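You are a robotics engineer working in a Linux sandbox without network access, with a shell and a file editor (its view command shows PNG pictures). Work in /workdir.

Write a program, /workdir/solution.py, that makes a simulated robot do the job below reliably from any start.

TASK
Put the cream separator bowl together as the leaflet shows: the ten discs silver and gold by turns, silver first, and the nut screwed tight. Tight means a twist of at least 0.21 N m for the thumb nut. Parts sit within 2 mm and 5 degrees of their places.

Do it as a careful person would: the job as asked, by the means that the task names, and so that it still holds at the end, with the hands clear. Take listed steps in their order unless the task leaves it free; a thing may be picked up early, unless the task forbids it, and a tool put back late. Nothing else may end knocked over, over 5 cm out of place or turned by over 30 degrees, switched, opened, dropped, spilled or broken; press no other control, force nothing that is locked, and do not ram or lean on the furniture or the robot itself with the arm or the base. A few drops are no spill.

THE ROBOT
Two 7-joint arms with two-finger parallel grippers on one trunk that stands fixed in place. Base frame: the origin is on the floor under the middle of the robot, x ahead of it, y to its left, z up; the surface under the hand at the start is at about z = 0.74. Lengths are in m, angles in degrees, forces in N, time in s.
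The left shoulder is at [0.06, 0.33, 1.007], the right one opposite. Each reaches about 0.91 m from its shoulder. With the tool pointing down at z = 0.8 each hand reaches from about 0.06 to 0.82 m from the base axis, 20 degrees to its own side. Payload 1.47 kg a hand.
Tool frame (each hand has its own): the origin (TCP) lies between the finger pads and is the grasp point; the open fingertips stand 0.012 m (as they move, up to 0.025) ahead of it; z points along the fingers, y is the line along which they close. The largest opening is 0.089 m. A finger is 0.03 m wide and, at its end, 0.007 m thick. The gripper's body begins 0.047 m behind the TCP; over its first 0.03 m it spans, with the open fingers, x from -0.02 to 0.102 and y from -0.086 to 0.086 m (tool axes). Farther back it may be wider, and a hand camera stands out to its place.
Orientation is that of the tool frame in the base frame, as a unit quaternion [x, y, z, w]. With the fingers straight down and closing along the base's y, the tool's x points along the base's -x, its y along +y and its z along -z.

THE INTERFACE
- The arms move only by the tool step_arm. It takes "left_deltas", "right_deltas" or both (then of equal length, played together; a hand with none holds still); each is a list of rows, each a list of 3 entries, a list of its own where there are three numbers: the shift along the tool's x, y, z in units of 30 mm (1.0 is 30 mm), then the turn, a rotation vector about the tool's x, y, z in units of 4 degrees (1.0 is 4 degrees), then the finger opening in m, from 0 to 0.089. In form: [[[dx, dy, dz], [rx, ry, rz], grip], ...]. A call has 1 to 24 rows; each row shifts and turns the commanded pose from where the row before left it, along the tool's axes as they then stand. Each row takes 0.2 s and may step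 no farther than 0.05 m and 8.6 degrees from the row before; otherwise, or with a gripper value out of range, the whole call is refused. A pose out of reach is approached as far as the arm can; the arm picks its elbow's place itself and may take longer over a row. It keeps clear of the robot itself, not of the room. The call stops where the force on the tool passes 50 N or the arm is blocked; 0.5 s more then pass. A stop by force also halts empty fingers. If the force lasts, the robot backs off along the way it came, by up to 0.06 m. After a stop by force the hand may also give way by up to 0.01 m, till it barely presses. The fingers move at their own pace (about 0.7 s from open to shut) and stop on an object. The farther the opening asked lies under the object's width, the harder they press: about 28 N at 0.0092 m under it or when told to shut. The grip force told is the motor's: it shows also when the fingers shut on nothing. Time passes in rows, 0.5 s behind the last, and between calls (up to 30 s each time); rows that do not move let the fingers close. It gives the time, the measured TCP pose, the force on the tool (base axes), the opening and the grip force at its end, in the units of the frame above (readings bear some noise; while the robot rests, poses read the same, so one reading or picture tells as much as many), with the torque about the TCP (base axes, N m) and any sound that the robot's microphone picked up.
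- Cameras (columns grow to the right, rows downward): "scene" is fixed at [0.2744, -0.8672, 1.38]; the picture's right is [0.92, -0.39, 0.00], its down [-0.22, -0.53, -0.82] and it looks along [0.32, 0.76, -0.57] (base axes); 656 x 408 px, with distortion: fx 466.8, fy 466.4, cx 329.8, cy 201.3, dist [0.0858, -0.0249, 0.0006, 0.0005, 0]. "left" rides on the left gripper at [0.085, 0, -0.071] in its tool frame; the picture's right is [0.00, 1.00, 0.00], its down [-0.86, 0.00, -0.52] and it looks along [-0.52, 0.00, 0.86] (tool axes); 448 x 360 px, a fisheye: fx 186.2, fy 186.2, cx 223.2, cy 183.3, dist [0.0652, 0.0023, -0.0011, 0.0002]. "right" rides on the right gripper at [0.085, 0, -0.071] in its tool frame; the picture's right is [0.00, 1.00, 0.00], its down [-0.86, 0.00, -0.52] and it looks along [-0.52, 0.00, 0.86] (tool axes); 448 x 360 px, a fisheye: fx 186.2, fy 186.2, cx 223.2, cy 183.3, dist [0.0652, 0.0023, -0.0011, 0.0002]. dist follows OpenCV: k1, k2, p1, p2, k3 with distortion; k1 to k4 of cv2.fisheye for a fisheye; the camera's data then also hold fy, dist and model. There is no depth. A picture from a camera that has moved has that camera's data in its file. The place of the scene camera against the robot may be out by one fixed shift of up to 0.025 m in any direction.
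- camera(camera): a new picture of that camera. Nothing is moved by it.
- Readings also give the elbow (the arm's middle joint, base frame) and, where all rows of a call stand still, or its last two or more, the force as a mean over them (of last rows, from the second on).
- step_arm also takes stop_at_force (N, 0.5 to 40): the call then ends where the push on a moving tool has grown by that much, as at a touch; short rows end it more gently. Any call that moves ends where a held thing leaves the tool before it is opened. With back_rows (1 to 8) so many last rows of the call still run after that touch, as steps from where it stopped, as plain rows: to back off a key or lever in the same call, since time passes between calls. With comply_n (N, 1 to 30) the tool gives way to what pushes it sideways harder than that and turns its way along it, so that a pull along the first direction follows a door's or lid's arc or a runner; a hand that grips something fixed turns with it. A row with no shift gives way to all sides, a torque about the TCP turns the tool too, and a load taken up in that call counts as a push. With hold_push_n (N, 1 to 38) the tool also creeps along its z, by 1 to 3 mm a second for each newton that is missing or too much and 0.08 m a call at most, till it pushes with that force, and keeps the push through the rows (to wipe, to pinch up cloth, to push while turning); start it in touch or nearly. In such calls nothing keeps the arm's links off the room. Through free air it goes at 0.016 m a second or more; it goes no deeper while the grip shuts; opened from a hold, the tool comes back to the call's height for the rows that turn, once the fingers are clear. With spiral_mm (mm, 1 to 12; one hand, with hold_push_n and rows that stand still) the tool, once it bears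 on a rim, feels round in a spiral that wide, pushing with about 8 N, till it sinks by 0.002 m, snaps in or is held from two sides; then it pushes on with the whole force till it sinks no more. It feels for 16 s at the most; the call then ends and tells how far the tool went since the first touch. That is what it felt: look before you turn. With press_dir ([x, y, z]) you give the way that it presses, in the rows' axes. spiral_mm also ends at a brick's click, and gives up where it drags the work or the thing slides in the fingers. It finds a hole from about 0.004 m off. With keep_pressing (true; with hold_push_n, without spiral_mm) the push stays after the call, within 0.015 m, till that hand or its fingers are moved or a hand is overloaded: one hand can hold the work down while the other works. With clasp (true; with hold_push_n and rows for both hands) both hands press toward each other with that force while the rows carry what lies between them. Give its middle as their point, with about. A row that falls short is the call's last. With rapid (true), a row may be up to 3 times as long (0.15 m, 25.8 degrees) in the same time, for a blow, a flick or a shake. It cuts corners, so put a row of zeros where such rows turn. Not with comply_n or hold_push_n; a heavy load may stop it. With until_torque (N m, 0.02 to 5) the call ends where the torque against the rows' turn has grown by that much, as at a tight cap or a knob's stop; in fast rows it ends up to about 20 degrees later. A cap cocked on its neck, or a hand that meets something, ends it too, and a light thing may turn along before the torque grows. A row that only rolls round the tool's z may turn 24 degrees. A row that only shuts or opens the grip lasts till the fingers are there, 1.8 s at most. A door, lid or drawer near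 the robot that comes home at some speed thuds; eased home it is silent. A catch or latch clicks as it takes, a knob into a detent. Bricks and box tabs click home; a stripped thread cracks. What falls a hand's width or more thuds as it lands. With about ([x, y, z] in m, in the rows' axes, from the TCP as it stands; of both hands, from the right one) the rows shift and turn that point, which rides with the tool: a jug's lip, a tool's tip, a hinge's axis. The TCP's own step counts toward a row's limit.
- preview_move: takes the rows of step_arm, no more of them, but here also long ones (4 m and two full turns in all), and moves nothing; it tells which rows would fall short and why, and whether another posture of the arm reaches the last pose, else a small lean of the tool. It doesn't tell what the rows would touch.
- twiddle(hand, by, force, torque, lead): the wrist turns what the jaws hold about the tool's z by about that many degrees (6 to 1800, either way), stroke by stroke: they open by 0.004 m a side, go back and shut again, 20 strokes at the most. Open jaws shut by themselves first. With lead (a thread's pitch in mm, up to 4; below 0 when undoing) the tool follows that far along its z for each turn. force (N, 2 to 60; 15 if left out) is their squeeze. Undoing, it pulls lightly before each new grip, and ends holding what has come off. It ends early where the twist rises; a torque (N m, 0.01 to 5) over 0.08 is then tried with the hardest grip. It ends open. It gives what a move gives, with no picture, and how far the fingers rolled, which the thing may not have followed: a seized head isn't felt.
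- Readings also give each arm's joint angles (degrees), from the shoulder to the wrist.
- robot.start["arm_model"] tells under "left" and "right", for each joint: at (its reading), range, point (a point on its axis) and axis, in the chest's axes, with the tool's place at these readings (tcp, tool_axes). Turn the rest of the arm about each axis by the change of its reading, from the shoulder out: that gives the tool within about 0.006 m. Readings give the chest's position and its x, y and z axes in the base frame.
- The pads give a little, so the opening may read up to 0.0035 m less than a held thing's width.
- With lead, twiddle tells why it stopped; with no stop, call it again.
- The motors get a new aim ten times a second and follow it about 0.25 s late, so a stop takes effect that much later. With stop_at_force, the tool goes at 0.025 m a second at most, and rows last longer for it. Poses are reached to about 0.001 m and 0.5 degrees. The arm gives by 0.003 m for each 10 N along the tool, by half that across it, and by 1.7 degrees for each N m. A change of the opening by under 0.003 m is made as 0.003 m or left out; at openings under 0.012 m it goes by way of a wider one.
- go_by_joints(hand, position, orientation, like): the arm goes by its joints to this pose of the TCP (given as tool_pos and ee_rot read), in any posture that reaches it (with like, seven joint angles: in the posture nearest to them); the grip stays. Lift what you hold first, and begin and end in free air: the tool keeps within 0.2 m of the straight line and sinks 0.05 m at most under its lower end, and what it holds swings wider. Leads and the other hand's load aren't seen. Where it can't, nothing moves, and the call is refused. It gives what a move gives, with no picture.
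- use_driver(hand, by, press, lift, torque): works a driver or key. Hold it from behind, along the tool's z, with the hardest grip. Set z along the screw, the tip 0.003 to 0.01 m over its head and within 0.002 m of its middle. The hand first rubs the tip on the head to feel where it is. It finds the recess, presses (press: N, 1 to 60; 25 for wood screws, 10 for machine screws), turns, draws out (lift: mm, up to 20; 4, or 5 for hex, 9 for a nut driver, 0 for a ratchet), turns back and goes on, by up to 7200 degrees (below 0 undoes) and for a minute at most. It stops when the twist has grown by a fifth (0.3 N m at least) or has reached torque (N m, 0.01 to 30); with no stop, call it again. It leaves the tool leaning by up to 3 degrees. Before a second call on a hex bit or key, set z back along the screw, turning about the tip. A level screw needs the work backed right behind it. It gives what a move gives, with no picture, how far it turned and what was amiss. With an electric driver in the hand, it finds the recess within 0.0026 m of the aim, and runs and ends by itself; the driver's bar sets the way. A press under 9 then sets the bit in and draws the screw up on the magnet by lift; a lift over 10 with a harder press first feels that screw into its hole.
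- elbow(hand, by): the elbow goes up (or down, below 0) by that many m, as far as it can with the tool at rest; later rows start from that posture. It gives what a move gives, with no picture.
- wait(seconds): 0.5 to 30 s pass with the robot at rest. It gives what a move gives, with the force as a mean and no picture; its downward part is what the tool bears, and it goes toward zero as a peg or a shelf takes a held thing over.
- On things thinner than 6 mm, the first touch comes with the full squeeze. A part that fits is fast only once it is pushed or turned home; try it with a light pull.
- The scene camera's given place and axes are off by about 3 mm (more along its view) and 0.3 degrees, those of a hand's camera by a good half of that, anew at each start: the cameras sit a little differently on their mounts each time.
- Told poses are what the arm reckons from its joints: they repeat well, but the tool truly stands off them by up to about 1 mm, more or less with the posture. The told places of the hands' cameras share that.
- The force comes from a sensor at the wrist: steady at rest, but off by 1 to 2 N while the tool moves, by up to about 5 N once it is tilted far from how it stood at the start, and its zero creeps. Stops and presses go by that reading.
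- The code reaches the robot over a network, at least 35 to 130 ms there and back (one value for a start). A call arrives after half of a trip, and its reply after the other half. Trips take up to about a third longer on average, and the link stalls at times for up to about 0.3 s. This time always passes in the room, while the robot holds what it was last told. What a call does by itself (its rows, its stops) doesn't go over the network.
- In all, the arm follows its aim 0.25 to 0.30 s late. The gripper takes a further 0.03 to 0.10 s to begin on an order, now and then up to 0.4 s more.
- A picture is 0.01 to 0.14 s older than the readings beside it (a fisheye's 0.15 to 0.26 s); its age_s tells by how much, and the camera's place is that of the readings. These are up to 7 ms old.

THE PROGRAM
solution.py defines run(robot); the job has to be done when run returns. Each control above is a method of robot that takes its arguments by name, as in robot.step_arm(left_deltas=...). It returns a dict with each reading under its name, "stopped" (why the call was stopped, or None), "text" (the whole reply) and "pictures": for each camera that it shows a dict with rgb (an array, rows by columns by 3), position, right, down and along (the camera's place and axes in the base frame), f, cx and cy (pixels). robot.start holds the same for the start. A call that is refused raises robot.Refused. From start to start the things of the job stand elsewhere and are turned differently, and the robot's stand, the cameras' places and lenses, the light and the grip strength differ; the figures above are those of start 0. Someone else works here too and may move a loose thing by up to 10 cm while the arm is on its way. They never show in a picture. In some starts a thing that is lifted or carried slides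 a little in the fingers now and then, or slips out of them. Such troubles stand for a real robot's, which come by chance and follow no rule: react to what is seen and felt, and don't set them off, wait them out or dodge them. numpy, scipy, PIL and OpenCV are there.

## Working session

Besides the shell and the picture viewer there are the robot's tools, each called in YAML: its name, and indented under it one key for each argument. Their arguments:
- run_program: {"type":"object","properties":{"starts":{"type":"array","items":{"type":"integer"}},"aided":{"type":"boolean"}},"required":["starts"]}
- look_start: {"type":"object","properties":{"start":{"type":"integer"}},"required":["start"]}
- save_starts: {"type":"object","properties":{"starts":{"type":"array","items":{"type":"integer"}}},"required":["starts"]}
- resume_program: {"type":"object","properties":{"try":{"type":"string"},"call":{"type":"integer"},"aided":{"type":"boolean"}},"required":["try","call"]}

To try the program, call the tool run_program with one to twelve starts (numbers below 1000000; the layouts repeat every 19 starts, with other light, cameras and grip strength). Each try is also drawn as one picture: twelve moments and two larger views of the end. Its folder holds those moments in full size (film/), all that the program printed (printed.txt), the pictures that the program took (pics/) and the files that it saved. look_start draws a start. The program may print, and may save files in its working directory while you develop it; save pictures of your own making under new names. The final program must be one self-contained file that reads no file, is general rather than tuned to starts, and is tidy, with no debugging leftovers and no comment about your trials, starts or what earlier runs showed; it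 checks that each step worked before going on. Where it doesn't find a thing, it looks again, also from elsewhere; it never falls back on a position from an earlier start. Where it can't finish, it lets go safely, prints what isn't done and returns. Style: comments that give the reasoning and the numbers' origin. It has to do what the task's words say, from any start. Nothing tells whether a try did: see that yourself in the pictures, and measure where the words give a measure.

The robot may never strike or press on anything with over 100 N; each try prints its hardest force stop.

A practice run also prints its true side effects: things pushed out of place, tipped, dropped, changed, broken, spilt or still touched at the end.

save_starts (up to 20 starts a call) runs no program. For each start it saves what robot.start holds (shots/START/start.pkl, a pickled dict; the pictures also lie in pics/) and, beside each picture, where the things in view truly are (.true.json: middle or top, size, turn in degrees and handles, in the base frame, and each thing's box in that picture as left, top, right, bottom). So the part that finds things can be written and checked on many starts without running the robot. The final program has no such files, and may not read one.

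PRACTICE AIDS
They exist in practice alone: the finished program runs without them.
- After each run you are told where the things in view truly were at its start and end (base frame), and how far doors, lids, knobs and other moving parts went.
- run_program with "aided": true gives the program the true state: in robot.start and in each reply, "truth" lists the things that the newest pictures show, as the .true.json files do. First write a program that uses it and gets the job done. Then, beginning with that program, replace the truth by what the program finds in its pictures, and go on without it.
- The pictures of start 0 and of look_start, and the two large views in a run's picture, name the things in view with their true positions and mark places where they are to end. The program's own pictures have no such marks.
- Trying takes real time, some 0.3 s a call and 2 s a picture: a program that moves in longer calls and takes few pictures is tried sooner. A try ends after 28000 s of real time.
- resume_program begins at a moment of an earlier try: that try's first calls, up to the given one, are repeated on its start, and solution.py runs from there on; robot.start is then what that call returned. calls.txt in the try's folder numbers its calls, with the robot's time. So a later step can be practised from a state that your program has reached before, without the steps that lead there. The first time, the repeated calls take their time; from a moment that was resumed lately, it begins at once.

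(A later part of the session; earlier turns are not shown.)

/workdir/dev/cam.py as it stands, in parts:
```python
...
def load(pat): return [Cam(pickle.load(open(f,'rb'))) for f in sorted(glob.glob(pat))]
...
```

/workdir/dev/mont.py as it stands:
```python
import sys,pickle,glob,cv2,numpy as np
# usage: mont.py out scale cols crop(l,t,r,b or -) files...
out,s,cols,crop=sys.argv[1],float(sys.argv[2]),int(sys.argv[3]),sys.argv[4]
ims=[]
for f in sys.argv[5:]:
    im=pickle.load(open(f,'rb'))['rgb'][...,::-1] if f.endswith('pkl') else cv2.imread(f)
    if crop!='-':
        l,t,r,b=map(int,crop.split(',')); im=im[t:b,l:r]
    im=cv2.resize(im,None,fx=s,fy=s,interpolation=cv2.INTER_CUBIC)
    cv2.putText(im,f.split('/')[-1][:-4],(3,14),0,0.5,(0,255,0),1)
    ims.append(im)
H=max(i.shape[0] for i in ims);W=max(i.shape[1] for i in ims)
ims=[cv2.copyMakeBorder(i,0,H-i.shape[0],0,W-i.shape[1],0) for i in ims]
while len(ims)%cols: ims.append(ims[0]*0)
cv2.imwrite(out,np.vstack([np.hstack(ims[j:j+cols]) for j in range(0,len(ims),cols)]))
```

run_program:
  starts: [19,20,21,22,23,24,25,26,27,28]
  aided: true

```text
start 19: the program ran to its end; ended at 31 s after 25 calls; force stops 0; side effects: none; picture: runs/011_start19/film.png
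truly, at the start (base frame, m): rubber ring middle [0.648, -0.135, 0.757], turned -98.0 degrees; disc carrier middle [0.801, 0.147, 0.769], turned 79.0 degrees; silver disc middle [0.522, 0.203, 0.771], turned -77.0 degrees; gold disc middle [0.477, -0.272, 0.771], turned -109.0 degrees; silver disc middle [0.541, 0.12, 0.771], turned -77.0 degrees; gold disc middle [0.448, -0.353, 0.771], turned -109.0 degrees; silver disc middle [0.56, 0.036, 0.771], turned -77.0 degrees; gold disc middle [0.42, -0.434, 0.771], turned -109.0 degrees; silver disc middle [0.604, 0.222, 0.771], turned -77.0 degrees; gold disc middle [0.556, -0.299, 0.771], turned -109.0 degrees; silver disc middle [0.623, 0.138, 0.771], turned -77.0 degrees; gold disc middle [0.528, -0.38, 0.771], turned -109.0 degrees; necked disc middle [0.642, 0.054, 0.777], turned -77.0 degrees; bowl hood middle [0.737, -0.457, 0.775], turned 84.0 degrees; thumb nut middle [0.644, -0.323, 0.747], turned 18.0 degrees; peg board middle [0.488, -0.367, 0.763], turned -109.0 degrees
truly, at the end (base frame, m): rubber ring middle [0.648, -0.135, 0.757], turned -98.0 degrees; disc carrier middle [0.801, 0.147, 0.769], turned 79.0 degrees; silver disc middle [0.522, 0.203, 0.771], turned -77.0 degrees; gold disc middle [0.477, -0.272, 0.771], turned -109.0 degrees; silver disc middle [0.541, 0.12, 0.771], turned -77.0 degrees; gold disc middle [0.448, -0.353, 0.771], turned -109.0 degrees; silver disc middle [0.56, 0.036, 0.771], turned -77.0 degrees; gold disc middle [0.42, -0.434, 0.771], turned -109.0 degrees; silver disc middle [0.604, 0.222, 0.771], turned -77.0 degrees; gold disc middle [0.556, -0.299, 0.771], turned -109.0 degrees; silver disc middle [0.623, 0.138, 0.771], turned -77.0 degrees; gold disc middle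 [0.528, -0.38, 0.771], turned -109.0 degrees; necked disc middle [0.642, 0.054, 0.777], turned -77.0 degrees; bowl hood middle [0.737, -0.457, 0.775], turned 84.0 degrees; thumb nut middle [0.644, -0.323, 0.747], turned 18.0 degrees; peg board middle [0.488, -0.367, 0.763], turned -109.0 degrees
[-28.2, -24.4, 19.6, 128.8, 8.3, 74.5, 97.5] [-24.6, -22.3, 11.6, 128.1, 4.5, 73.8, 95.0]
[0.42, 0.3599, 1.0296] [-28.2, -24.4, 19.6, 128.8, 8.3, 74.5, 97.5]
[0.6411, 0.3198, 1.0308] [-19.3, 23.1, 26.7, 78.7, -10.3, 80.8, 117.2]
[0.6004, 0.1003, 1.0301] [-0.8, 25.6, 32.5, 76.6, -13.6, 81.8, 141.2]
[0.42, 0.1205, 1.0297] [-5.9, -14.4, 32.3, 119.1, 8.0, 73.2, 133.3]
[0.4499, -0.0603, 1.0294] [7.3, 19.6, 46.0, 87.9, -14.3, 78.7, 164.4]
[0.4201, -0.3999, 1.0301] [-24.6, -22.3, 11.5, 128.1, 4.4, 73.8, 95.0]
[0.6397, -0.4205, 1.031] [-19.8, 22.8, 14.5, 77.3, -5.8, 80.5, 104.6]
[0.6402, -0.221, 1.0299] [-5.4, 24.4, 21.8, 76.1, -9.1, 81.1, 126.1]
[0.4205, -0.2003, 1.0302] [-5.7, -20.2, 22.0, 125.2, 7.6, 73.7, 123.0]
[0.5005, -0.0195, 1.0301] [4.3, 14.1, 35.6, 91.8, -8.6, 76.7, 151.1]

start 20: the program ran to its end; ended at 36 s after 25 calls; force stops 0; side effects: none; picture: runs/011_start20/film.png
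truly, at the start (base frame, m): rubber ring middle [0.675, -0.026, 0.757], turned -91.0 degrees; disc carrier middle [0.792, 0.095, 0.769], turned -113.0 degrees; silver disc middle [0.499, 0.26, 0.771], turned -76.0 degrees; gold disc middle [0.507, -0.217, 0.771], turned -124.0 degrees; silver disc middle [0.519, 0.176, 0.771], turned -76.0 degrees; gold disc middle [0.458, -0.288, 0.771], turned -124.0 degrees; silver disc middle [0.54, 0.093, 0.771], turned -76.0 degrees; gold disc middle [0.41, -0.359, 0.771], turned -124.0 degrees; silver disc middle [0.581, 0.28, 0.771], turned -76.0 degrees; gold disc middle [0.576, -0.264, 0.771], turned -124.0 degrees; silver disc middle [0.601, 0.196, 0.771], turned -76.0 degrees; gold disc middle [0.528, -0.336, 0.771], turned -124.0 degrees; necked disc middle [0.621, 0.113, 0.777], turned -76.0 degrees; bowl hood middle [0.733, -0.155, 0.775], turned -113.0 degrees; thumb nut middle [0.791, -0.254, 0.747], turned -163.0 degrees; peg board middle [0.493, -0.312, 0.763], turned -124.0 degrees
truly, at the end (base frame, m): rubber ring middle [0.675, -0.026, 0.757], turned -91.0 degrees; disc carrier middle [0.792, 0.095, 0.769], turned -113.0 degrees; silver disc middle [0.499, 0.26, 0.771], turned -76.0 degrees; gold disc middle [0.507, -0.217, 0.771], turned -124.0 degrees; silver disc middle [0.519, 0.176, 0.771], turned -76.0 degrees; gold disc middle [0.458, -0.288, 0.771], turned -124.0 degrees; silver disc middle [0.54, 0.093, 0.771], turned -76.0 degrees; gold disc middle [0.41, -0.359, 0.771], turned -124.0 degrees; silver disc middle [0.581, 0.28, 0.771], turned -76.0 degrees; gold disc middle [0.576, -0.264, 0.771], turned -124.0 degrees; silver disc middle [0.601, 0.196, 0.771], turned -76.0 degrees; gold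 disc middle [0.528, -0.336, 0.771], turned -124.0 degrees; necked disc middle [0.621, 0.113, 0.777], turned -76.0 degrees; bowl hood middle [0.733, -0.155, 0.775], turned -113.0 degrees; thumb nut middle [0.791, -0.254, 0.747], turned -163.0 degrees; peg board middle [0.493, -0.312, 0.763], turned -124.0 degrees
[-26.9, -24.4, 18.3, 129.0, 8.0, 74.3, 97.6] [-25.8, -22.4, 12.6, 128.0, 4.8, 73.9, 94.4]
[0.4197, 0.3599, 1.03] [-26.9, -24.4, 18.3, 129.0, 8.0, 74.3, 97.6]
[0.6393, 0.3203, 1.03] [-18.7, 22.2, 25.4, 79.9, -9.3, 79.9, 116.5]
[0.6002, 0.0999, 1.0292] [-0.2, 25.1, 31.5, 77.2, -13.0, 81.1, 140.8]
[0.4205, 0.1205, 1.0301] [-8.1, -15.0, 34.2, 119.3, 8.7, 73.0, 132.7]
[0.4505, -0.0613, 1.0295] [7.9, 19.7, 45.4, 87.6, -14.3, 78.8, 164.6]
[0.4198, -0.4002, 1.03] [-25.8, -22.4, 12.6, 128.0, 4.8, 73.9, 94.4]
[0.6409, -0.4198, 1.0304] [-20.5, 23.4, 15.7, 76.6, -6.4, 80.9, 104.9]
[0.6402, -0.2193, 1.0298] [-5.9, 24.8, 22.8, 75.7, -9.7, 81.5, 126.4]
[0.4204, -0.2003, 1.0299] [-6.6, -20.2, 22.8, 125.1, 7.9, 73.9, 122.5]
[0.4994, -0.0207, 1.0305] [3.6, 14.0, 36.4, 92.0, -8.6, 76.9, 150.9]

start 21: the program ran to its end; ended at 38 s after 25 calls; force stops 0; side effects: none; picture: runs/011_start21/film.png
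truly, at the start (base frame, m): rubber ring middle [0.68, -0.005, 0.757], turned -104.0 degrees; disc carrier middle [0.646, 0.126, 0.769], turned 6.0 degrees; silver disc middle [0.428, 0.355, 0.771], turned -90.0 degrees; gold disc middle [0.479, -0.137, 0.771], turned -99.0 degrees; silver disc middle [0.428, 0.269, 0.771], turned -90.0 degrees; gold disc middle [0.466, -0.222, 0.771], turned -99.0 degrees; silver disc middle [0.427, 0.183, 0.771], turned -90.0 degrees; gold disc middle [0.454, -0.307, 0.771], turned -99.0 degrees; silver disc middle [0.512, 0.355, 0.771], turned -90.0 degrees; gold disc middle [0.562, -0.15, 0.771], turned -99.0 degrees; silver disc middle [0.512, 0.269, 0.771], turned -90.0 degrees; gold disc middle [0.549, -0.235, 0.771], turned -99.0 degrees; necked disc middle [0.511, 0.183, 0.777], turned -90.0 degrees; bowl hood middle [0.715, -0.161, 0.775], turned -82.0 degrees; thumb nut middle [0.747, -0.285, 0.747], turned 51.0 degrees; peg board middle [0.508, -0.228, 0.763], turned -99.0 degrees
truly, at the end (base frame, m): rubber ring middle [0.68, -0.005, 0.757], turned -104.0 degrees; disc carrier middle [0.646, 0.126, 0.769], turned 6.0 degrees; silver disc middle [0.428, 0.355, 0.771], turned -90.0 degrees; gold disc middle [0.479, -0.137, 0.771], turned -99.0 degrees; silver disc middle [0.428, 0.269, 0.771], turned -90.0 degrees; gold disc middle [0.466, -0.222, 0.771], turned -99.0 degrees; silver disc middle [0.427, 0.183, 0.771], turned -90.0 degrees; gold disc middle [0.454, -0.307, 0.771], turned -99.0 degrees; silver disc middle [0.512, 0.355, 0.771], turned -90.0 degrees; gold disc middle [0.562, -0.15, 0.771], turned -99.0 degrees; silver disc middle [0.512, 0.269, 0.771], turned -90.0 degrees; gold disc middle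 [0.549, -0.235, 0.771], turned -99.0 degrees; necked disc middle [0.511, 0.183, 0.777], turned -90.0 degrees; bowl hood middle [0.715, -0.161, 0.775], turned -82.0 degrees; thumb nut middle [0.747, -0.285, 0.747], turned 51.0 degrees; peg board middle [0.47, 0.269, 0.763], turned -90.0 degrees
[-27.2, -24.3, 18.7, 128.8, 8.0, 74.5, 97.7] [-25.8, -22.6, 12.5, 128.2, 5.0, 73.7, 94.3]
[0.4199, 0.36, 1.0298] [-27.2, -24.3, 18.7, 128.8, 8.0, 74.5, 97.7]
[0.6405, 0.3202, 1.0311] [-18.7, 22.7, 25.7, 78.9, -9.7, 80.6, 116.8]
[0.6006, 0.1014, 1.03] [-0.5, 25.2, 31.7, 77.0, -12.9, 81.4, 140.5]
[0.4202, 0.1199, 1.0302] [-7.9, -14.7, 34.1, 119.1, 8.7, 73.4, 132.7]
[0.4501, -0.0595, 1.0303] [7.7, 19.1, 45.2, 88.1, -13.6, 78.4, 163.9]
[0.4196, -0.3999, 1.03] [-25.8, -22.6, 12.5, 128.2, 5.0, 73.7, 94.3]
[0.639, -0.4205, 1.0311] [-20.7, 22.8, 15.6, 77.4, -6.1, 80.5, 104.7]
[0.6402, -0.2209, 1.0298] [-5.8, 24.6, 22.3, 75.9, -9.3, 81.3, 126.0]
[0.4206, -0.1996, 1.0296] [-6.3, -20.2, 22.5, 125.2, 7.9, 73.7, 122.7]
[0.4998, -0.0202, 1.0307] [3.8, 14.0, 36.1, 91.9, -8.5, 76.8, 150.9]

start 22: the program ran to its end; ended at 35 s after 25 calls; force stops 0; side effects: none; picture: runs/011_start22/film.png
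truly, at the start (base frame, m): rubber ring middle [0.704, -0.086, 0.757], turned -100.0 degrees; disc carrier middle [0.737, 0.27, 0.769], turned 10.0 degrees; silver disc middle [0.503, 0.243, 0.771], turned -73.0 degrees; gold disc middle [0.53, -0.212, 0.771], turned -112.0 degrees; silver disc middle [0.528, 0.16, 0.771], turned -73.0 degrees; gold disc middle [0.497, -0.292, 0.771], turned -112.0 degrees; silver disc middle [0.552, 0.078, 0.771], turned -73.0 degrees; gold disc middle [0.464, -0.371, 0.771], turned -112.0 degrees; silver disc middle [0.584, 0.266, 0.771], turned -73.0 degrees; gold disc middle [0.608, -0.244, 0.771], turned -112.0 degrees; silver disc middle [0.608, 0.184, 0.771], turned -73.0 degrees; gold disc middle [0.575, -0.324, 0.771], turned -112.0 degrees; necked disc middle [0.633, 0.102, 0.777], turned -73.0 degrees; bowl hood middle [0.75, -0.211, 0.775], turned 62.0 degrees; thumb nut middle [0.782, -0.353, 0.747], turned -43.0 degrees; peg board middle [0.568, 0.172, 0.763], turned -73.0 degrees
truly, at the end (base frame, m): rubber ring middle [0.704, -0.086, 0.757], turned -100.0 degrees; disc carrier middle [0.737, 0.27, 0.769], turned 10.0 degrees; silver disc middle [0.503, 0.243, 0.771], turned -73.0 degrees; gold disc middle [0.53, -0.212, 0.771], turned -112.0 degrees; silver disc middle [0.528, 0.16, 0.771], turned -73.0 degrees; gold disc middle [0.497, -0.292, 0.771], turned -112.0 degrees; silver disc middle [0.552, 0.078, 0.771], turned -73.0 degrees; gold disc middle [0.464, -0.371, 0.771], turned -112.0 degrees; silver disc middle [0.584, 0.266, 0.771], turned -73.0 degrees; gold disc middle [0.608, -0.244, 0.771], turned -112.0 degrees; silver disc middle [0.608, 0.184, 0.771], turned -73.0 degrees; gold disc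 middle [0.575, -0.324, 0.771], turned -112.0 degrees; necked disc middle [0.633, 0.102, 0.777], turned -73.0 degrees; bowl hood middle [0.75, -0.211, 0.775], turned 62.0 degrees; thumb nut middle [0.782, -0.353, 0.747], turned -43.0 degrees; peg board middle [0.536, -0.308, 0.763], turned -112.0 degrees
[-27.3, -24.5, 18.9, 129.0, 7.9, 74.2, 97.8] [-24.7, -22.2, 11.6, 128.1, 4.5, 73.7, 94.7]
[0.4202, 0.3598, 1.0298] [-27.3, -24.5, 18.9, 129.0, 7.9, 74.2, 97.8]
[0.6401, 0.3208, 1.0313] [-18.9, 22.6, 26.0, 79.2, -10.0, 80.5, 117.0]
[0.601, 0.1013, 1.0295] [-0.6, 25.5, 32.0, 76.7, -13.4, 81.7, 140.9]
[0.4199, 0.12, 1.0306] [-8.6, -14.8, 34.8, 118.9, 8.6, 73.5, 132.8]
[0.4501, -0.0604, 1.0304] [7.6, 19.8, 45.8, 87.5, -14.4, 79.0, 164.6]
[0.4202, -0.3998, 1.0298] [-24.7, -22.3, 11.6, 128.1, 4.5, 73.8, 94.7]
[0.6409, -0.4197, 1.0307] [-19.7, 23.2, 14.6, 76.7, -5.8, 80.8, 104.6]
[0.6401, -0.2206, 1.03] [-4.9, 24.4, 21.2, 76.0, -9.0, 81.2, 125.9]
[0.4193, -0.2002, 1.0308] [-7.5, -20.8, 23.5, 125.4, 8.4, 73.8, 122.2]
[0.5002, -0.0197, 1.0301] [2.8, 14.5, 37.5, 91.6, -9.2, 77.0, 151.4]

start 23: the program ran to its end; ended at 36 s after 25 calls; force stops 0; side effects: none; picture: runs/011_start23/film.png
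truly, at the start (base frame, m): rubber ring middle [0.608, -0.039, 0.757], turned -87.0 degrees; disc carrier middle [0.423, 0.296, 0.769], turned -131.0 degrees; silver disc middle [0.608, 0.32, 0.771], turned -108.0 degrees; gold disc middle [0.463, -0.169, 0.771], turned -79.0 degrees; silver disc middle [0.582, 0.238, 0.771], turned -108.0 degrees; gold disc middle [0.479, -0.254, 0.771], turned -79.0 degrees; silver disc middle [0.556, 0.156, 0.771], turned -108.0 degrees; gold disc middle [0.495, -0.338, 0.771], turned -79.0 degrees; silver disc middle [0.688, 0.295, 0.771], turned -108.0 degrees; gold disc middle [0.545, -0.154, 0.771], turned -79.0 degrees; silver disc middle [0.662, 0.213, 0.771], turned -108.0 degrees; gold disc middle [0.561, -0.238, 0.771], turned -79.0 degrees; necked disc middle [0.636, 0.131, 0.777], turned -108.0 degrees; bowl hood middle [0.707, -0.117, 0.775], turned -5.0 degrees; thumb nut middle [0.723, -0.214, 0.747], turned 5.0 degrees; peg board middle [0.52, -0.246, 0.763], turned -79.0 degrees
truly, at the end (base frame, m): rubber ring middle [0.608, -0.039, 0.757], turned -87.0 degrees; disc carrier middle [0.423, 0.296, 0.769], turned -131.0 degrees; silver disc middle [0.608, 0.32, 0.771], turned -108.0 degrees; gold disc middle [0.463, -0.169, 0.771], turned -79.0 degrees; silver disc middle [0.582, 0.238, 0.771], turned -108.0 degrees; gold disc middle [0.479, -0.254, 0.771], turned -79.0 degrees; silver disc middle [0.556, 0.156, 0.771], turned -108.0 degrees; gold disc middle [0.495, -0.338, 0.771], turned -79.0 degrees; silver disc middle [0.688, 0.295, 0.771], turned -108.0 degrees; gold disc middle [0.545, -0.154, 0.771], turned -79.0 degrees; silver disc middle [0.662, 0.213, 0.771], turned -108.0 degrees; gold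 disc middle [0.561, -0.238, 0.771], turned -79.0 degrees; necked disc middle [0.636, 0.131, 0.777], turned -108.0 degrees; bowl hood middle [0.707, -0.117, 0.775], turned -5.0 degrees; thumb nut middle [0.723, -0.214, 0.747], turned 5.0 degrees; peg board middle [0.52, -0.246, 0.763], turned -79.0 degrees
[-26.8, -24.2, 18.4, 128.8, 7.8, 74.6, 98.0] [-24.5, -22.4, 11.3, 128.1, 4.4, 73.8, 94.7]
[0.4198, 0.3598, 1.03] [-26.8, -24.2, 18.4, 128.8, 7.8, 74.6, 98.0]
[0.6402, 0.3204, 1.03] [-18.4, 22.6, 25.3, 79.2, -9.5, 80.4, 116.8]
[0.6006, 0.1011, 1.0304] [-0.2, 25.3, 31.4, 76.7, -12.9, 81.6, 140.6]
[0.4205, 0.1204, 1.0304] [-8.3, -14.7, 34.4, 118.9, 8.7, 73.5, 132.7]
[0.4498, -0.0597, 1.0307] [7.6, 19.3, 45.5, 88.0, -13.7, 78.6, 164.2]
[0.4197, -0.4, 1.03] [-24.4, -22.3, 11.4, 128.1, 4.4, 73.8, 94.7]
[0.6404, -0.4195, 1.0306] [-19.5, 23.1, 14.3, 76.9, -5.8, 80.7, 104.5]
[0.6404, -0.2201, 1.0307] [-4.8, 24.5, 21.2, 75.7, -8.9, 81.4, 126.1]
[0.4199, -0.2005, 1.0287] [-7.3, -20.6, 23.3, 125.6, 8.3, 73.5, 122.3]
[0.5002, -0.0196, 1.0301] [3.0, 14.5, 37.2, 91.7, -9.0, 77.0, 151.4]

start 24: the program ran to its end; ended at 40 s after 25 calls; force stops 0; side effects: none; picture: runs/011_start24/film.png
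truly, at the start (base frame, m): rubber ring middle [0.605, -0.041, 0.757], turned -95.0 degrees; disc carrier middle [0.724, 0.348, 0.769], turned 103.0 degrees; silver disc middle [0.434, 0.311, 0.771], turned -95.0 degrees; gold disc middle [0.466, -0.151, 0.771], turned -110.0 degrees; silver disc middle [0.426, 0.225, 0.771], turned -95.0 degrees; gold disc middle [0.437, -0.231, 0.771], turned -110.0 degrees; silver disc middle [0.418, 0.139, 0.771], turned -95.0 degrees; gold disc middle [0.408, -0.312, 0.771], turned -110.0 degrees; silver disc middle [0.517, 0.303, 0.771], turned -95.0 degrees; gold disc middle [0.545, -0.179, 0.771], turned -110.0 degrees; silver disc middle [0.51, 0.217, 0.771], turned -95.0 degrees; gold disc middle [0.516, -0.26, 0.771], turned -110.0 degrees; necked disc middle [0.502, 0.132, 0.777], turned -95.0 degrees; bowl hood middle [0.712, -0.397, 0.775], turned 68.0 degrees; thumb nut middle [0.697, -0.278, 0.747], turned -9.0 degrees; peg board middle [0.476, -0.246, 0.763], turned -110.0 degrees
truly, at the end (base frame, m): rubber ring middle [0.605, -0.041, 0.757], turned -95.0 degrees; disc carrier middle [0.724, 0.348, 0.769], turned 103.0 degrees; silver disc middle [0.434, 0.311, 0.771], turned -95.0 degrees; gold disc middle [0.466, -0.151, 0.771], turned -110.0 degrees; silver disc middle [0.426, 0.225, 0.771], turned -95.0 degrees; gold disc middle [0.437, -0.231, 0.771], turned -110.0 degrees; silver disc middle [0.418, 0.139, 0.771], turned -95.0 degrees; gold disc middle [0.408, -0.312, 0.771], turned -110.0 degrees; silver disc middle [0.517, 0.303, 0.771], turned -95.0 degrees; gold disc middle [0.545, -0.179, 0.771], turned -110.0 degrees; silver disc middle [0.51, 0.217, 0.771], turned -95.0 degrees; gold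 disc middle [0.516, -0.26, 0.771], turned -110.0 degrees; necked disc middle [0.502, 0.132, 0.777], turned -95.0 degrees; bowl hood middle [0.712, -0.397, 0.775], turned 68.0 degrees; thumb nut middle [0.697, -0.278, 0.747], turned -9.0 degrees; peg board middle [0.468, 0.221, 0.763], turned -95.0 degrees
[-26.3, -24.3, 18.0, 129.0, 7.6, 74.4, 98.1] [-24.6, -22.0, 11.6, 127.8, 4.4, 74.1, 95.0]
[0.4196, 0.3597, 1.0299] [-26.3, -24.3, 18.0, 129.0, 7.6, 74.4, 98.1]
[0.6405, 0.3204, 1.0306] [-20.4, 23.0, 28.0, 79.1, -10.7, 80.5, 117.5]
[0.6002, 0.1011, 1.0301] [0.0, 24.9, 30.9, 77.2, -12.6, 81.2, 140.4]
[0.4201, 0.1197, 1.0295] [-7.4, -14.7, 33.8, 119.2, 8.5, 73.2, 132.9]
[0.4498, -0.0595, 1.0305] [7.9, 18.9, 44.9, 88.2, -13.5, 78.3, 163.9]
[0.4199, -0.3999, 1.0301] [-24.6, -22.1, 11.6, 127.8, 4.4, 74.1, 94.9]
[0.6392, -0.4204, 1.0307] [-19.7, 23.0, 14.4, 77.0, -5.8, 80.9, 104.5]
[0.6396, -0.221, 1.0297] [-5.2, 24.6, 21.6, 75.8, -9.0, 81.5, 125.8]
[0.4206, -0.2006, 1.0307] [-5.7, -19.9, 21.9, 124.9, 7.6, 74.1, 122.8]
[0.4996, -0.0204, 1.0303] [4.5, 13.8, 35.3, 92.1, -8.2, 76.6, 150.8]

start 25: the program ran to its end; ended at 35 s after 25 calls; force stops 0; side effects: none; picture: runs/011_start25/film.png
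truly, at the start (base frame, m): rubber ring middle [0.667, -0.081, 0.757], turned -114.0 degrees; disc carrier middle [0.803, 0.261, 0.769], turned 6.0 degrees; silver disc middle [0.506, 0.264, 0.771], turned -72.0 degrees; gold disc middle [0.532, -0.19, 0.771], turned -92.0 degrees; silver disc middle [0.532, 0.182, 0.771], turned -72.0 degrees; gold disc middle [0.53, -0.276, 0.771], turned -92.0 degrees; silver disc middle [0.559, 0.1, 0.771], turned -72.0 degrees; gold disc middle [0.527, -0.362, 0.771], turned -92.0 degrees; silver disc middle [0.586, 0.289, 0.771], turned -72.0 degrees; gold disc middle [0.616, -0.193, 0.771], turned -92.0 degrees; silver disc middle [0.612, 0.208, 0.771], turned -72.0 degrees; gold disc middle [0.614, -0.279, 0.771], turned -92.0 degrees; necked disc middle [0.639, 0.126, 0.777], turned -72.0 degrees; bowl hood middle [0.75, -0.259, 0.775], turned -163.0 degrees; thumb nut middle [0.7, -0.451, 0.747], turned 11.0 degrees; peg board middle [0.572, -0.277, 0.763], turned -92.0 degrees
truly, at the end (base frame, m): rubber ring middle [0.667, -0.081, 0.757], turned -114.0 degrees; disc carrier middle [0.803, 0.261, 0.769], turned 6.0 degrees; silver disc middle [0.506, 0.264, 0.771], turned -72.0 degrees; gold disc middle [0.532, -0.19, 0.771], turned -92.0 degrees; silver disc middle [0.532, 0.182, 0.771], turned -72.0 degrees; gold disc middle [0.53, -0.276, 0.771], turned -92.0 degrees; silver disc middle [0.559, 0.1, 0.771], turned -72.0 degrees; gold disc middle [0.527, -0.362, 0.771], turned -92.0 degrees; silver disc middle [0.586, 0.289, 0.771], turned -72.0 degrees; gold disc middle [0.616, -0.193, 0.771], turned -92.0 degrees; silver disc middle [0.612, 0.208, 0.771], turned -72.0 degrees; gold disc middle [0.614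, -0.279, 0.771], turned -92.0 degrees; necked disc middle [0.639, 0.126, 0.777], turned -72.0 degrees; bowl hood middle [0.75, -0.259, 0.775], turned -163.0 degrees; thumb nut middle [0.7, -0.451, 0.747], turned 11.0 degrees; peg board middle [0.572, -0.277, 0.763], turned -92.0 degrees
[-27.2, -24.5, 18.7, 129.0, 8.0, 74.3, 97.6] [-24.7, -22.3, 11.7, 128.1, 4.4, 73.8, 94.9]
[0.4199, 0.3601, 1.0302] [-27.2, -24.5, 18.7, 129.0, 8.0, 74.3, 97.6]
[0.6396, 0.3206, 1.03] [-18.9, 22.4, 25.8, 79.6, -9.7, 80.2, 116.8]
[0.6008, 0.1007, 1.0294] [-0.4, 25.4, 31.7, 76.8, -13.1, 81.5, 140.7]
[0.4202, 0.1194, 1.03] [-7.9, -14.7, 34.2, 119.0, 8.6, 73.4, 132.9]
[0.4508, -0.0604, 1.0308] [8.0, 19.6, 45.2, 87.5, -14.1, 78.9, 164.3]
[0.42, -0.3997, 1.0299] [-24.7, -22.3, 11.7, 128.1, 4.4, 73.8, 94.8]
[0.6404, -0.4199, 1.0304] [-19.7, 23.2, 14.5, 76.9, -5.7, 80.7, 104.6]
[0.6399, -0.2196, 1.0299] [-4.9, 24.3, 21.2, 76.1, -8.7, 81.0, 125.8]
[0.4194, -0.1995, 1.0302] [-5.2, -20.3, 21.6, 125.4, 7.6, 73.6, 123.0]
[0.4995, -0.0194, 1.0301] [5.0, 14.1, 34.9, 91.7, -8.4, 77.0, 151.0]

start 26: the program ran to its end; ended at 38 s after 25 calls; force stops 0; side effects: none; picture: runs/011_start26/film.png
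truly, at the start (base frame, m): rubber ring middle [0.673, 0.016, 0.757], turned -91.0 degrees; disc carrier middle [0.735, 0.367, 0.769], turned 149.0 degrees; silver disc middle [0.519, 0.326, 0.771], turned -80.0 degrees; gold disc middle [0.519, -0.147, 0.771], turned -95.0 degrees; silver disc middle [0.534, 0.241, 0.771], turned -80.0 degrees; gold disc middle [0.511, -0.232, 0.771], turned -95.0 degrees; silver disc middle [0.549, 0.157, 0.771], turned -80.0 degrees; gold disc middle [0.504, -0.318, 0.771], turned -95.0 degrees; silver disc middle [0.602, 0.341, 0.771], turned -80.0 degrees; gold disc middle [0.602, -0.154, 0.771], turned -95.0 degrees; silver disc middle [0.617, 0.256, 0.771], turned -80.0 degrees; gold disc middle [0.595, -0.24, 0.771], turned -95.0 degrees; necked disc middle [0.632, 0.171, 0.777], turned -80.0 degrees; bowl hood middle [0.712, -0.364, 0.775], turned 158.0 degrees; thumb nut middle [0.822, -0.263, 0.747], turned -108.0 degrees; peg board middle [0.553, -0.236, 0.763], turned -95.0 degrees
truly, at the end (base frame, m): rubber ring middle [0.673, 0.016, 0.757], turned -91.0 degrees; disc carrier middle [0.735, 0.367, 0.769], turned 149.0 degrees; silver disc middle [0.519, 0.326, 0.771], turned -80.0 degrees; gold disc middle [0.519, -0.147, 0.771], turned -95.0 degrees; silver disc middle [0.534, 0.241, 0.771], turned -80.0 degrees; gold disc middle [0.511, -0.232, 0.771], turned -95.0 degrees; silver disc middle [0.549, 0.157, 0.771], turned -80.0 degrees; gold disc middle [0.504, -0.318, 0.771], turned -95.0 degrees; silver disc middle [0.602, 0.341, 0.771], turned -80.0 degrees; gold disc middle [0.602, -0.154, 0.771], turned -95.0 degrees; silver disc middle [0.617, 0.256, 0.771], turned -80.0 degrees; gold disc middle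 [0.595, -0.24, 0.771], turned -95.0 degrees; necked disc middle [0.632, 0.171, 0.777], turned -80.0 degrees; bowl hood middle [0.712, -0.364, 0.775], turned 158.0 degrees; thumb nut middle [0.822, -0.263, 0.747], turned -108.0 degrees; peg board middle [0.575, 0.249, 0.763], turned -80.0 degrees
[-27.3, -24.5, 18.7, 129.0, 8.1, 74.3, 97.5] [-25.1, -22.3, 12.0, 128.0, 4.6, 73.8, 94.9]
[0.42, 0.3601, 1.0297] [-27.3, -24.5, 18.7, 129.0, 8.1, 74.3, 97.5]
[0.6397, 0.3201, 1.0304] [-19.0, 22.3, 25.9, 79.7, -9.6, 80.0, 116.7]
[0.6, 0.1004, 1.0299] [-0.4, 25.1, 31.8, 77.1, -13.3, 81.4, 141.1]
[0.42, 0.1194, 1.0294] [-8.0, -14.7, 34.3, 119.2, 8.6, 73.1, 132.9]
[0.4498, -0.0597, 1.0302] [7.6, 19.2, 45.5, 88.2, -14.0, 78.4, 164.3]
[0.4202, -0.3999, 1.0304] [-25.1, -22.3, 12.0, 128.1, 4.6, 73.8, 94.9]
[0.6391, -0.4205, 1.0312] [-20.2, 22.7, 15.0, 77.5, -6.0, 80.5, 104.8]
[0.6386, -0.2196, 1.0308] [-5.7, 24.3, 22.2, 76.2, -9.1, 81.2, 126.1]
[0.4205, -0.1995, 1.0306] [-6.2, -20.2, 22.4, 125.1, 7.9, 73.8, 122.7]
[0.4997, -0.0208, 1.0302] [3.9, 13.9, 35.9, 92.1, -8.3, 76.6, 150.8]

start 27: the program ran to its end; ended at 36 s after 25 calls; force stops 0; side effects: none; picture: runs/011_start27/film.png
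truly, at the start (base frame, m): rubber ring middle [0.645, -0.023, 0.757], turned -65.0 degrees; disc carrier middle [0.657, 0.285, 0.769], turned 118.0 degrees; silver disc middle [0.405, 0.228, 0.771], turned -78.0 degrees; gold disc middle [0.432, -0.262, 0.771], turned -118.0 degrees; silver disc middle [0.423, 0.144, 0.771], turned -78.0 degrees; gold disc middle [0.391, -0.338, 0.771], turned -118.0 degrees; silver disc middle [0.44, 0.059, 0.771], turned -78.0 degrees; gold disc middle [0.35, -0.414, 0.771], turned -118.0 degrees; silver disc middle [0.488, 0.245, 0.771], turned -78.0 degrees; gold disc middle [0.506, -0.302, 0.771], turned -118.0 degrees; silver disc middle [0.505, 0.161, 0.771], turned -78.0 degrees; gold disc middle [0.465, -0.378, 0.771], turned -118.0 degrees; necked disc middle [0.523, 0.076, 0.777], turned -78.0 degrees; bowl hood middle [0.673, -0.241, 0.775], turned -73.0 degrees; thumb nut middle [0.632, -0.327, 0.747], turned 95.0 degrees; peg board middle [0.428, -0.358, 0.763], turned -118.0 degrees
truly, at the end (base frame, m): rubber ring middle [0.645, -0.023, 0.757], turned -65.0 degrees; disc carrier middle [0.657, 0.285, 0.769], turned 118.0 degrees; silver disc middle [0.405, 0.228, 0.771], turned -78.0 degrees; gold disc middle [0.432, -0.262, 0.771], turned -118.0 degrees; silver disc middle [0.423, 0.144, 0.771], turned -78.0 degrees; gold disc middle [0.391, -0.338, 0.771], turned -118.0 degrees; silver disc middle [0.44, 0.059, 0.771], turned -78.0 degrees; gold disc middle [0.35, -0.414, 0.771], turned -118.0 degrees; silver disc middle [0.488, 0.245, 0.771], turned -78.0 degrees; gold disc middle [0.506, -0.302, 0.771], turned -118.0 degrees; silver disc middle [0.505, 0.161, 0.771], turned -78.0 degrees; gold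 disc middle [0.465, -0.378, 0.771], turned -118.0 degrees; necked disc middle [0.523, 0.076, 0.777], turned -78.0 degrees; bowl hood middle [0.673, -0.241, 0.775], turned -73.0 degrees; thumb nut middle [0.632, -0.327, 0.747], turned 95.0 degrees; peg board middle [0.428, -0.358, 0.763], turned -118.0 degrees
[-26.7, -24.3, 18.3, 128.9, 7.7, 74.5, 97.8] [-26.1, -22.2, 12.8, 127.8, 4.9, 74.0, 94.4]
[0.4199, 0.3602, 1.0301] [-26.7, -24.3, 18.3, 128.9, 7.7, 74.5, 97.8]
[0.6399, 0.3208, 1.0303] [-18.4, 22.4, 25.2, 79.4, -9.4, 80.2, 116.6]
[0.5999, 0.1007, 1.0306] [-0.1, 24.9, 31.2, 77.2, -12.7, 81.3, 140.5]
[0.4202, 0.12, 1.0303] [-7.8, -14.7, 34.0, 119.1, 8.6, 73.4, 132.7]
[0.4496, -0.0602, 1.0301] [8.0, 19.3, 45.1, 87.9, -13.8, 78.5, 164.1]
[0.4203, -0.3999, 1.0302] [-26.0, -22.2, 12.8, 127.8, 4.8, 74.0, 94.4]
[0.6406, -0.4195, 1.0303] [-20.7, 23.5, 16.0, 76.5, -6.5, 81.1, 105.0]
[0.6401, -0.2203, 1.0299] [-3.6, 24.5, 19.5, 75.6, -8.3, 81.5, 125.5]
[0.4195, -0.1998, 1.0303] [-7.3, -20.4, 23.4, 125.1, 8.1, 74.0, 122.4]
[0.5002, -0.0196, 1.0303] [3.0, 14.6, 37.2, 91.6, -9.0, 77.1, 151.5]

start 28: the program ran to its end; ended at 36 s after 25 calls; force stops 0; side effects: none; picture: runs/011_start28/film.png
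truly, at the start (base frame, m): rubber ring middle [0.655, -0.085, 0.757], turned -62.0 degrees; disc carrier middle [0.76, 0.244, 0.769], turned 161.0 degrees; silver disc middle [0.446, 0.216, 0.771], turned -83.0 degrees; gold disc middle [0.492, -0.225, 0.771], turned -98.0 degrees; silver disc middle [0.457, 0.13, 0.771], turned -83.0 degrees; gold disc middle [0.48, -0.31, 0.771], turned -98.0 degrees; silver disc middle [0.468, 0.045, 0.771], turned -83.0 degrees; gold disc middle [0.467, -0.395, 0.771], turned -98.0 degrees; silver disc middle [0.529, 0.227, 0.771], turned -83.0 degrees; gold disc middle [0.575, -0.237, 0.771], turned -98.0 degrees; silver disc middle [0.54, 0.141, 0.771], turned -83.0 degrees; gold disc middle [0.563, -0.322, 0.771], turned -98.0 degrees; necked disc middle [0.552, 0.056, 0.777], turned -83.0 degrees; bowl hood middle [0.68, -0.28, 0.775], turned -93.0 degrees; thumb nut middle [0.781, -0.458, 0.747], turned 108.0 degrees; peg board middle [0.499, 0.136, 0.763], turned -83.0 degrees
truly, at the end (base frame, m): rubber ring middle [0.655, -0.085, 0.757], turned -62.0 degrees; disc carrier middle [0.76, 0.244, 0.769], turned 161.0 degrees; silver disc middle [0.446, 0.216, 0.771], turned -83.0 degrees; gold disc middle [0.492, -0.225, 0.771], turned -98.0 degrees; silver disc middle [0.457, 0.13, 0.771], turned -83.0 degrees; gold disc middle [0.48, -0.31, 0.771], turned -98.0 degrees; silver disc middle [0.468, 0.045, 0.771], turned -83.0 degrees; gold disc middle [0.467, -0.395, 0.771], turned -98.0 degrees; silver disc middle [0.529, 0.227, 0.771], turned -83.0 degrees; gold disc middle [0.575, -0.237, 0.771], turned -98.0 degrees; silver disc middle [0.54, 0.141, 0.771], turned -83.0 degrees; gold disc middle [0.563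, -0.322, 0.771], turned -98.0 degrees; necked disc middle [0.552, 0.056, 0.777], turned -83.0 degrees; bowl hood middle [0.68, -0.28, 0.775], turned -93.0 degrees; thumb nut middle [0.781, -0.458, 0.747], turned 108.0 degrees; peg board middle [0.521, -0.316, 0.763], turned -98.0 degrees
[-27.6, -24.4, 19.1, 128.7, 8.0, 74.6, 97.7] [-25.4, -22.4, 12.2, 128.1, 4.7, 73.8, 94.7]
[0.42, 0.3596, 1.0304] [-27.6, -24.4, 19.1, 128.7, 8.0, 74.6, 97.7]
[0.6402, 0.3205, 1.0301] [-19.1, 22.6, 26.1, 79.3, -9.9, 80.3, 116.9]
[0.6004, 0.1005, 1.03] [-0.5, 25.3, 31.9, 76.8, -13.2, 81.5, 140.8]
[0.4203, 0.1213, 1.0286] [-8.5, -15.0, 34.6, 119.4, 8.8, 73.1, 132.6]
[0.4505, -0.0593, 1.03] [7.5, 19.5, 45.7, 87.8, -14.2, 78.8, 164.3]
[0.4199, -0.4, 1.0299] [-25.4, -22.4, 12.2, 128.1, 4.7, 73.8, 94.6]
[0.6404, -0.4198, 1.0291] [-20.3, 23.1, 15.3, 77.3, -6.1, 80.4, 104.9]
[0.6401, -0.2203, 1.0302] [-5.8, 24.5, 22.5, 76.0, -9.6, 81.2, 126.5]
[0.4194, -0.2005, 1.0294] [-6.4, -20.6, 22.6, 125.5, 7.9, 73.6, 122.7]
[0.4999, -0.0196, 1.0295] [3.8, 14.3, 36.3, 91.8, -8.8, 76.8, 151.3]
```

```bash
cd /workdir; ls runs/011_start19 runs/011_start19/pics | head -40; python dev/mont.py v/a.png 1 4 - runs/011_start19/snap_00[0-3]*.pkl runs/011_start19/snap_00[5-8]*.pkl runs/011_start2{1,3,5,8}/snap_002*.pkl
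```

```text
runs/011_start19:
calls.txt
film
film.png
pics
printed.txt
snap_000_s.pkl
snap_001_s.pkl
snap_002_s.pkl
snap_003_s.pkl
snap_004_s.pkl
snap_005_s.pkl
snap_006_s.pkl
snap_007_s.pkl
snap_008_s.pkl
snap_009_s.pkl
snap_010_sc.pkl
solution.py

runs/011_start19/pics:
000_left.json
000_left.png
000_right.json
000_right.png
000_scene.json
000_scene.png
005_left.json
005_left.png
007_left.json
007_left.png
009_left.json
009_left.png
012_left.json
012_left.png
014_left.json
014_left.png
018_right.json
018_right.png
020_right.json
020_right.png
```

View /workdir/v/a.png

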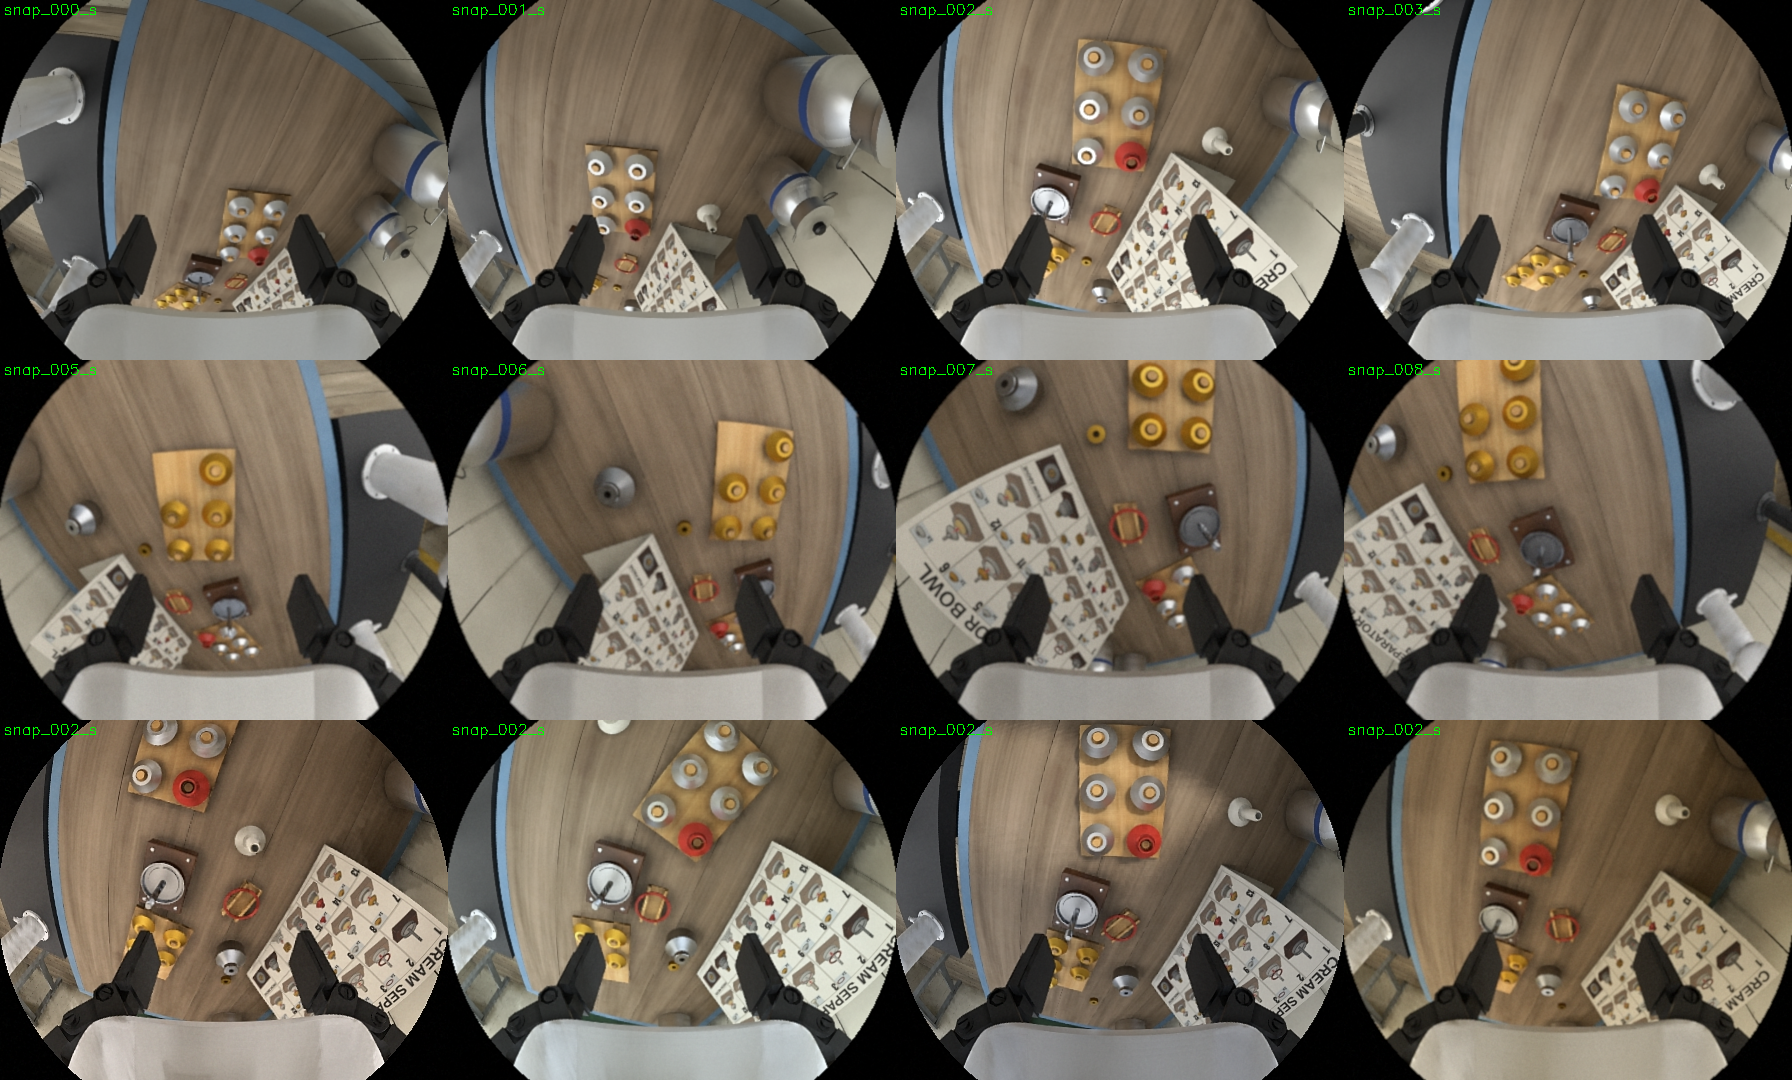

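```bash
cd /workdir; cat > /tmp/a.py <<'E'
import pickle,json,glob,numpy as np
def alltruth(k):
    T={}
    for f in glob.glob(f'shots/{k}/pics/*.true.json'):
        for t in json.load(open(f))['things']: T[(t['name'],tuple(t['centre']))]=t
    for f in glob.glob(f'runs/011_start{k+19}/snap*.pkl'):
        for t in pickle.load(open(f,'rb'))['truth'] or []: T[(t['name'],tuple(t['centre']))]=t
    return list(T.values())
for k in range(19):
    T=alltruth(k)
    if k==0: print(sorted(set(t['name'] for t in T)))
    print(k,[(t['name'][:5],t['centre'],t['size'] if k<2 else '',t['yaw']) for t in T if t['name'] not in('silver disc','gold disc','necked disc','rubber ring','disc carrier','bowl hood','thumb nut','peg board','ring rest')])
E
python /tmp/a.py
```

```text
['bowl hood', 'disc carrier', 'gold disc', 'leaflet', 'necked disc', 'peg board', 'rubber ring', 'silver disc', 'thumb nut']
0 [('leafl', [0.813, -0.124, 0.873], [0.42, 0.193, 0.265], -91.0)]
1 []
2 []
3 []
4 [('skim ', [0.861, -0.57, 0.868], '', -70.0)]
5 [('leafl', [0.799, 0.007, 0.873], '', -92.0)]
6 []
7 []
8 [('leafl', [0.872, -0.06, 0.873], '', -92.0)]
9 []
10 []
11 []
12 []
13 []
14 []
15 []
16 []
17 []
18 []
```

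```bash
cd /workdir; cat runs/011_start19/pics/005_left.json; echo; python - <<'E'
import pickle
r=pickle.load(open('runs/011_start19/snap_000_s.pkl','rb')); print({k:v for k,v in r.items() if k not in('rgb','truth')})
E
ls runs/007_start0 runs/008_start0 runs/006_start0 runs/005_start0 runs/004_start0 runs/003_start0| grep -v '^$' | tr '\n' ' '
```

```text
{"position": [0.3913, 0.4385, 1.1005], "right": [0.9403, 0.3404, -0.0011], "down": [0.2919, -0.8048, 0.5168], "along": [0.175, -0.4862, -0.8561], "f": 186.2, "cx": 223.2, "cy": 183.3, "fy": 186.2, "dist": [0.0652, 0.0023, -0.0011, 0.0002], "model": "fisheye", "age_s": 0.238}
{'position': array([0.3913, 0.4385, 1.1005]), 'right': array([ 0.9403,  0.3404, -0.0011]), 'down': array([ 0.2919, -0.8048,  0.5168]), 'along': array([ 0.175 , -0.4862, -0.8561]), 'f': 186.2, 'cx': 223.2, 'cy': 183.3, 'fy': 186.2, 'dist': array([ 0.0652,  0.0023, -0.0011,  0.0002]), 'model': 'fisheye', 'age_s': 0.238, 'tag': 's', 'cam': 'left', 'left_pose': (array([0.42  , 0.3599, 1.0296]), array([[-0.34120413,  0.93998922,  0.        ],
       [ 0.93998922,  0.34120413,  0.        ],
       [ 0.        ,  0.        , -1.        ]])), 'left_width': 0.0888, 'right_pose': (array([ 0.4202, -0.3998,  1.0302]), array([[-0.34382101, -0.9390345 ,  0.00114516],
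       [-0.9390345 ,  0.34381901, -0.0016388 ],
       [ 0.00114516, -0.0016388 , -0.999998  ]])), 'right_width': 0.0888}
runs/003_start0: calls.txt film film.png pics printed.txt snap_000_w89.pkl snap_001_w75.pkl snap_002_w60.pkl snap_003_w45.pkl snap_004_w32.pkl snap_005_w18.pkl snap_006_w0.pkl snap_007_base.pkl snap_008_base.pkl snap_009_base.pkl snap_010_top.pkl snap_011_top.pkl snap_012_top.pkl snap_013_top.pkl snap_014_top.pkl snap_015_top.pkl snap_016_silver.pkl snap_017_neck.pkl snap_018_carrier.pkl snap_019_ring.pkl snap_020_hood.pkl snap_021_nut.pkl solution.py runs/004_start0: calls.txt film film.png pics printed.txt snap_000_palm.pkl snap_001_ring.pkl snap_002_ring.pkl snap_003_ring82.pkl snap_004_ring78.pkl snap_005_ring75.pkl snap_006_ring72.pkl snap_007_ring69.pkl snap_008_up.pkl snap_009_up.pkl solution.py runs/005_start0: calls.txt film film.png pics printed.txt solution.py runs/006_start0: calls.txt film film.png pics printed.txt snap_000_ring.pkl snap_001_ring.pkl snap_002_ring.pkl snap_003_ring.pkl snap_004_ring.pkl snap_005_ring.pkl snap_006_ring.pkl snap_007_ring.pkl snap_008_ring.pkl snap_009_ring.pkl snap_010_ring.pkl snap_011_ring.pkl snap_012_ring.pkl solution.py runs/007_start0: calls.txt film film.png pics printed.txt snap_000_s.pkl snap_001_disc carrier.pkl snap_002_disc carrier.pkl snap_003_disc carrier.pkl snap_004_disc carrier_done.pkl snap_005_silver disc.pkl snap_006_silver disc.pkl snap_007_silver disc.pkl snap_008_silver disc_done.pkl snap_009_gold disc.pkl snap_010_gold disc.pkl snap_011_gold disc.pkl snap_012_gold disc_done.pkl snap_013_silver disc_done.pkl snap_014_gold disc_done.pkl snap_015_silver disc_done.pkl snap_016_gold disc_done.pkl snap_017_silver disc_done.pkl snap_018_gold disc_done.pkl snap_019_silver disc.pkl snap_020_silver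 disc.pkl snap_021_silver disc.pkl snap_022_silver disc_done.pkl snap_023_gold disc.pkl snap_024_gold disc.pkl snap_025_gold disc.pkl snap_026_gold disc_done.pkl snap_027_necked disc.pkl snap_028_necked disc.pkl snap_029_necked disc.pkl snap_030_necked disc_done.pkl snap_031_bowl hood.pkl snap_032_bowl hood.pkl snap_033_bowl hood.pkl snap_034_bowl hood_done.pkl snap_035_thumb nut.pkl snap_036_thumb nut.pkl snap_037_thumb nut.pkl snap_038_s.pkl solution.py runs/008_start0: calls.txt film film.png pics printed.txt snap_000_hand.pkl snap_001_hand.pkl snap_002_hand.pkl snap_003_hand.pkl snap_004_hand.pkl snap_005_disc carrier.pkl snap_006_disc carrier.pkl snap_007_disc carrier.pkl snap_008_disc carrier_done.pkl snap_009_silver disc.pkl snap_010_silver disc.pkl snap_011_silver disc.pkl snap_012_silver disc_done.pkl snap_013_gold disc.pkl snap_014_gold disc.pkl snap_015_gold disc.pkl snap_016_gold disc_done.pkl snap_017_silver disc_done.pkl snap_018_gold disc_done.pkl snap_019_silver disc_done.pkl snap_020_gold disc_done.pkl snap_021_silver disc_done.pkl snap_022_gold disc_done.pkl snap_023_silver disc.pkl snap_024_silver disc.pkl snap_025_silver disc.pkl snap_026_silver disc_done.pkl snap_027_gold disc.pkl snap_028_gold disc.pkl snap_029_gold disc.pkl snap_030_gold disc_done.pkl snap_031_necked disc.pkl snap_032_necked disc.pkl snap_033_necked disc.pkl snap_034_necked disc_done.pkl snap_035_bowl hood.pkl snap_036_bowl hood.pkl snap_037_bowl hood.pkl snap_038_bowl hood_done.pkl snap_039_thumb nut.pkl snap_040_thumb nut.pkl snap_041_thumb nut.pkl snap_042_s.pkl solution.py 
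```

```bash
cd /workdir; R=runs/008_start0; python dev/mont.py v/a.png 1.8 4 100,120,348,330 $R/snap_005* $R/snap_006* $R/snap_008* $R/snap_009* $R/snap_010* $R/snap_027* $R/snap_028* $R/snap_030* $R/snap_031* $R/snap_032* $R/snap_035* $R/snap_036* $R/snap_038* $R/snap_039* $R/snap_040* runs/010_start0/snap_004*
```

```text
(no output)
```

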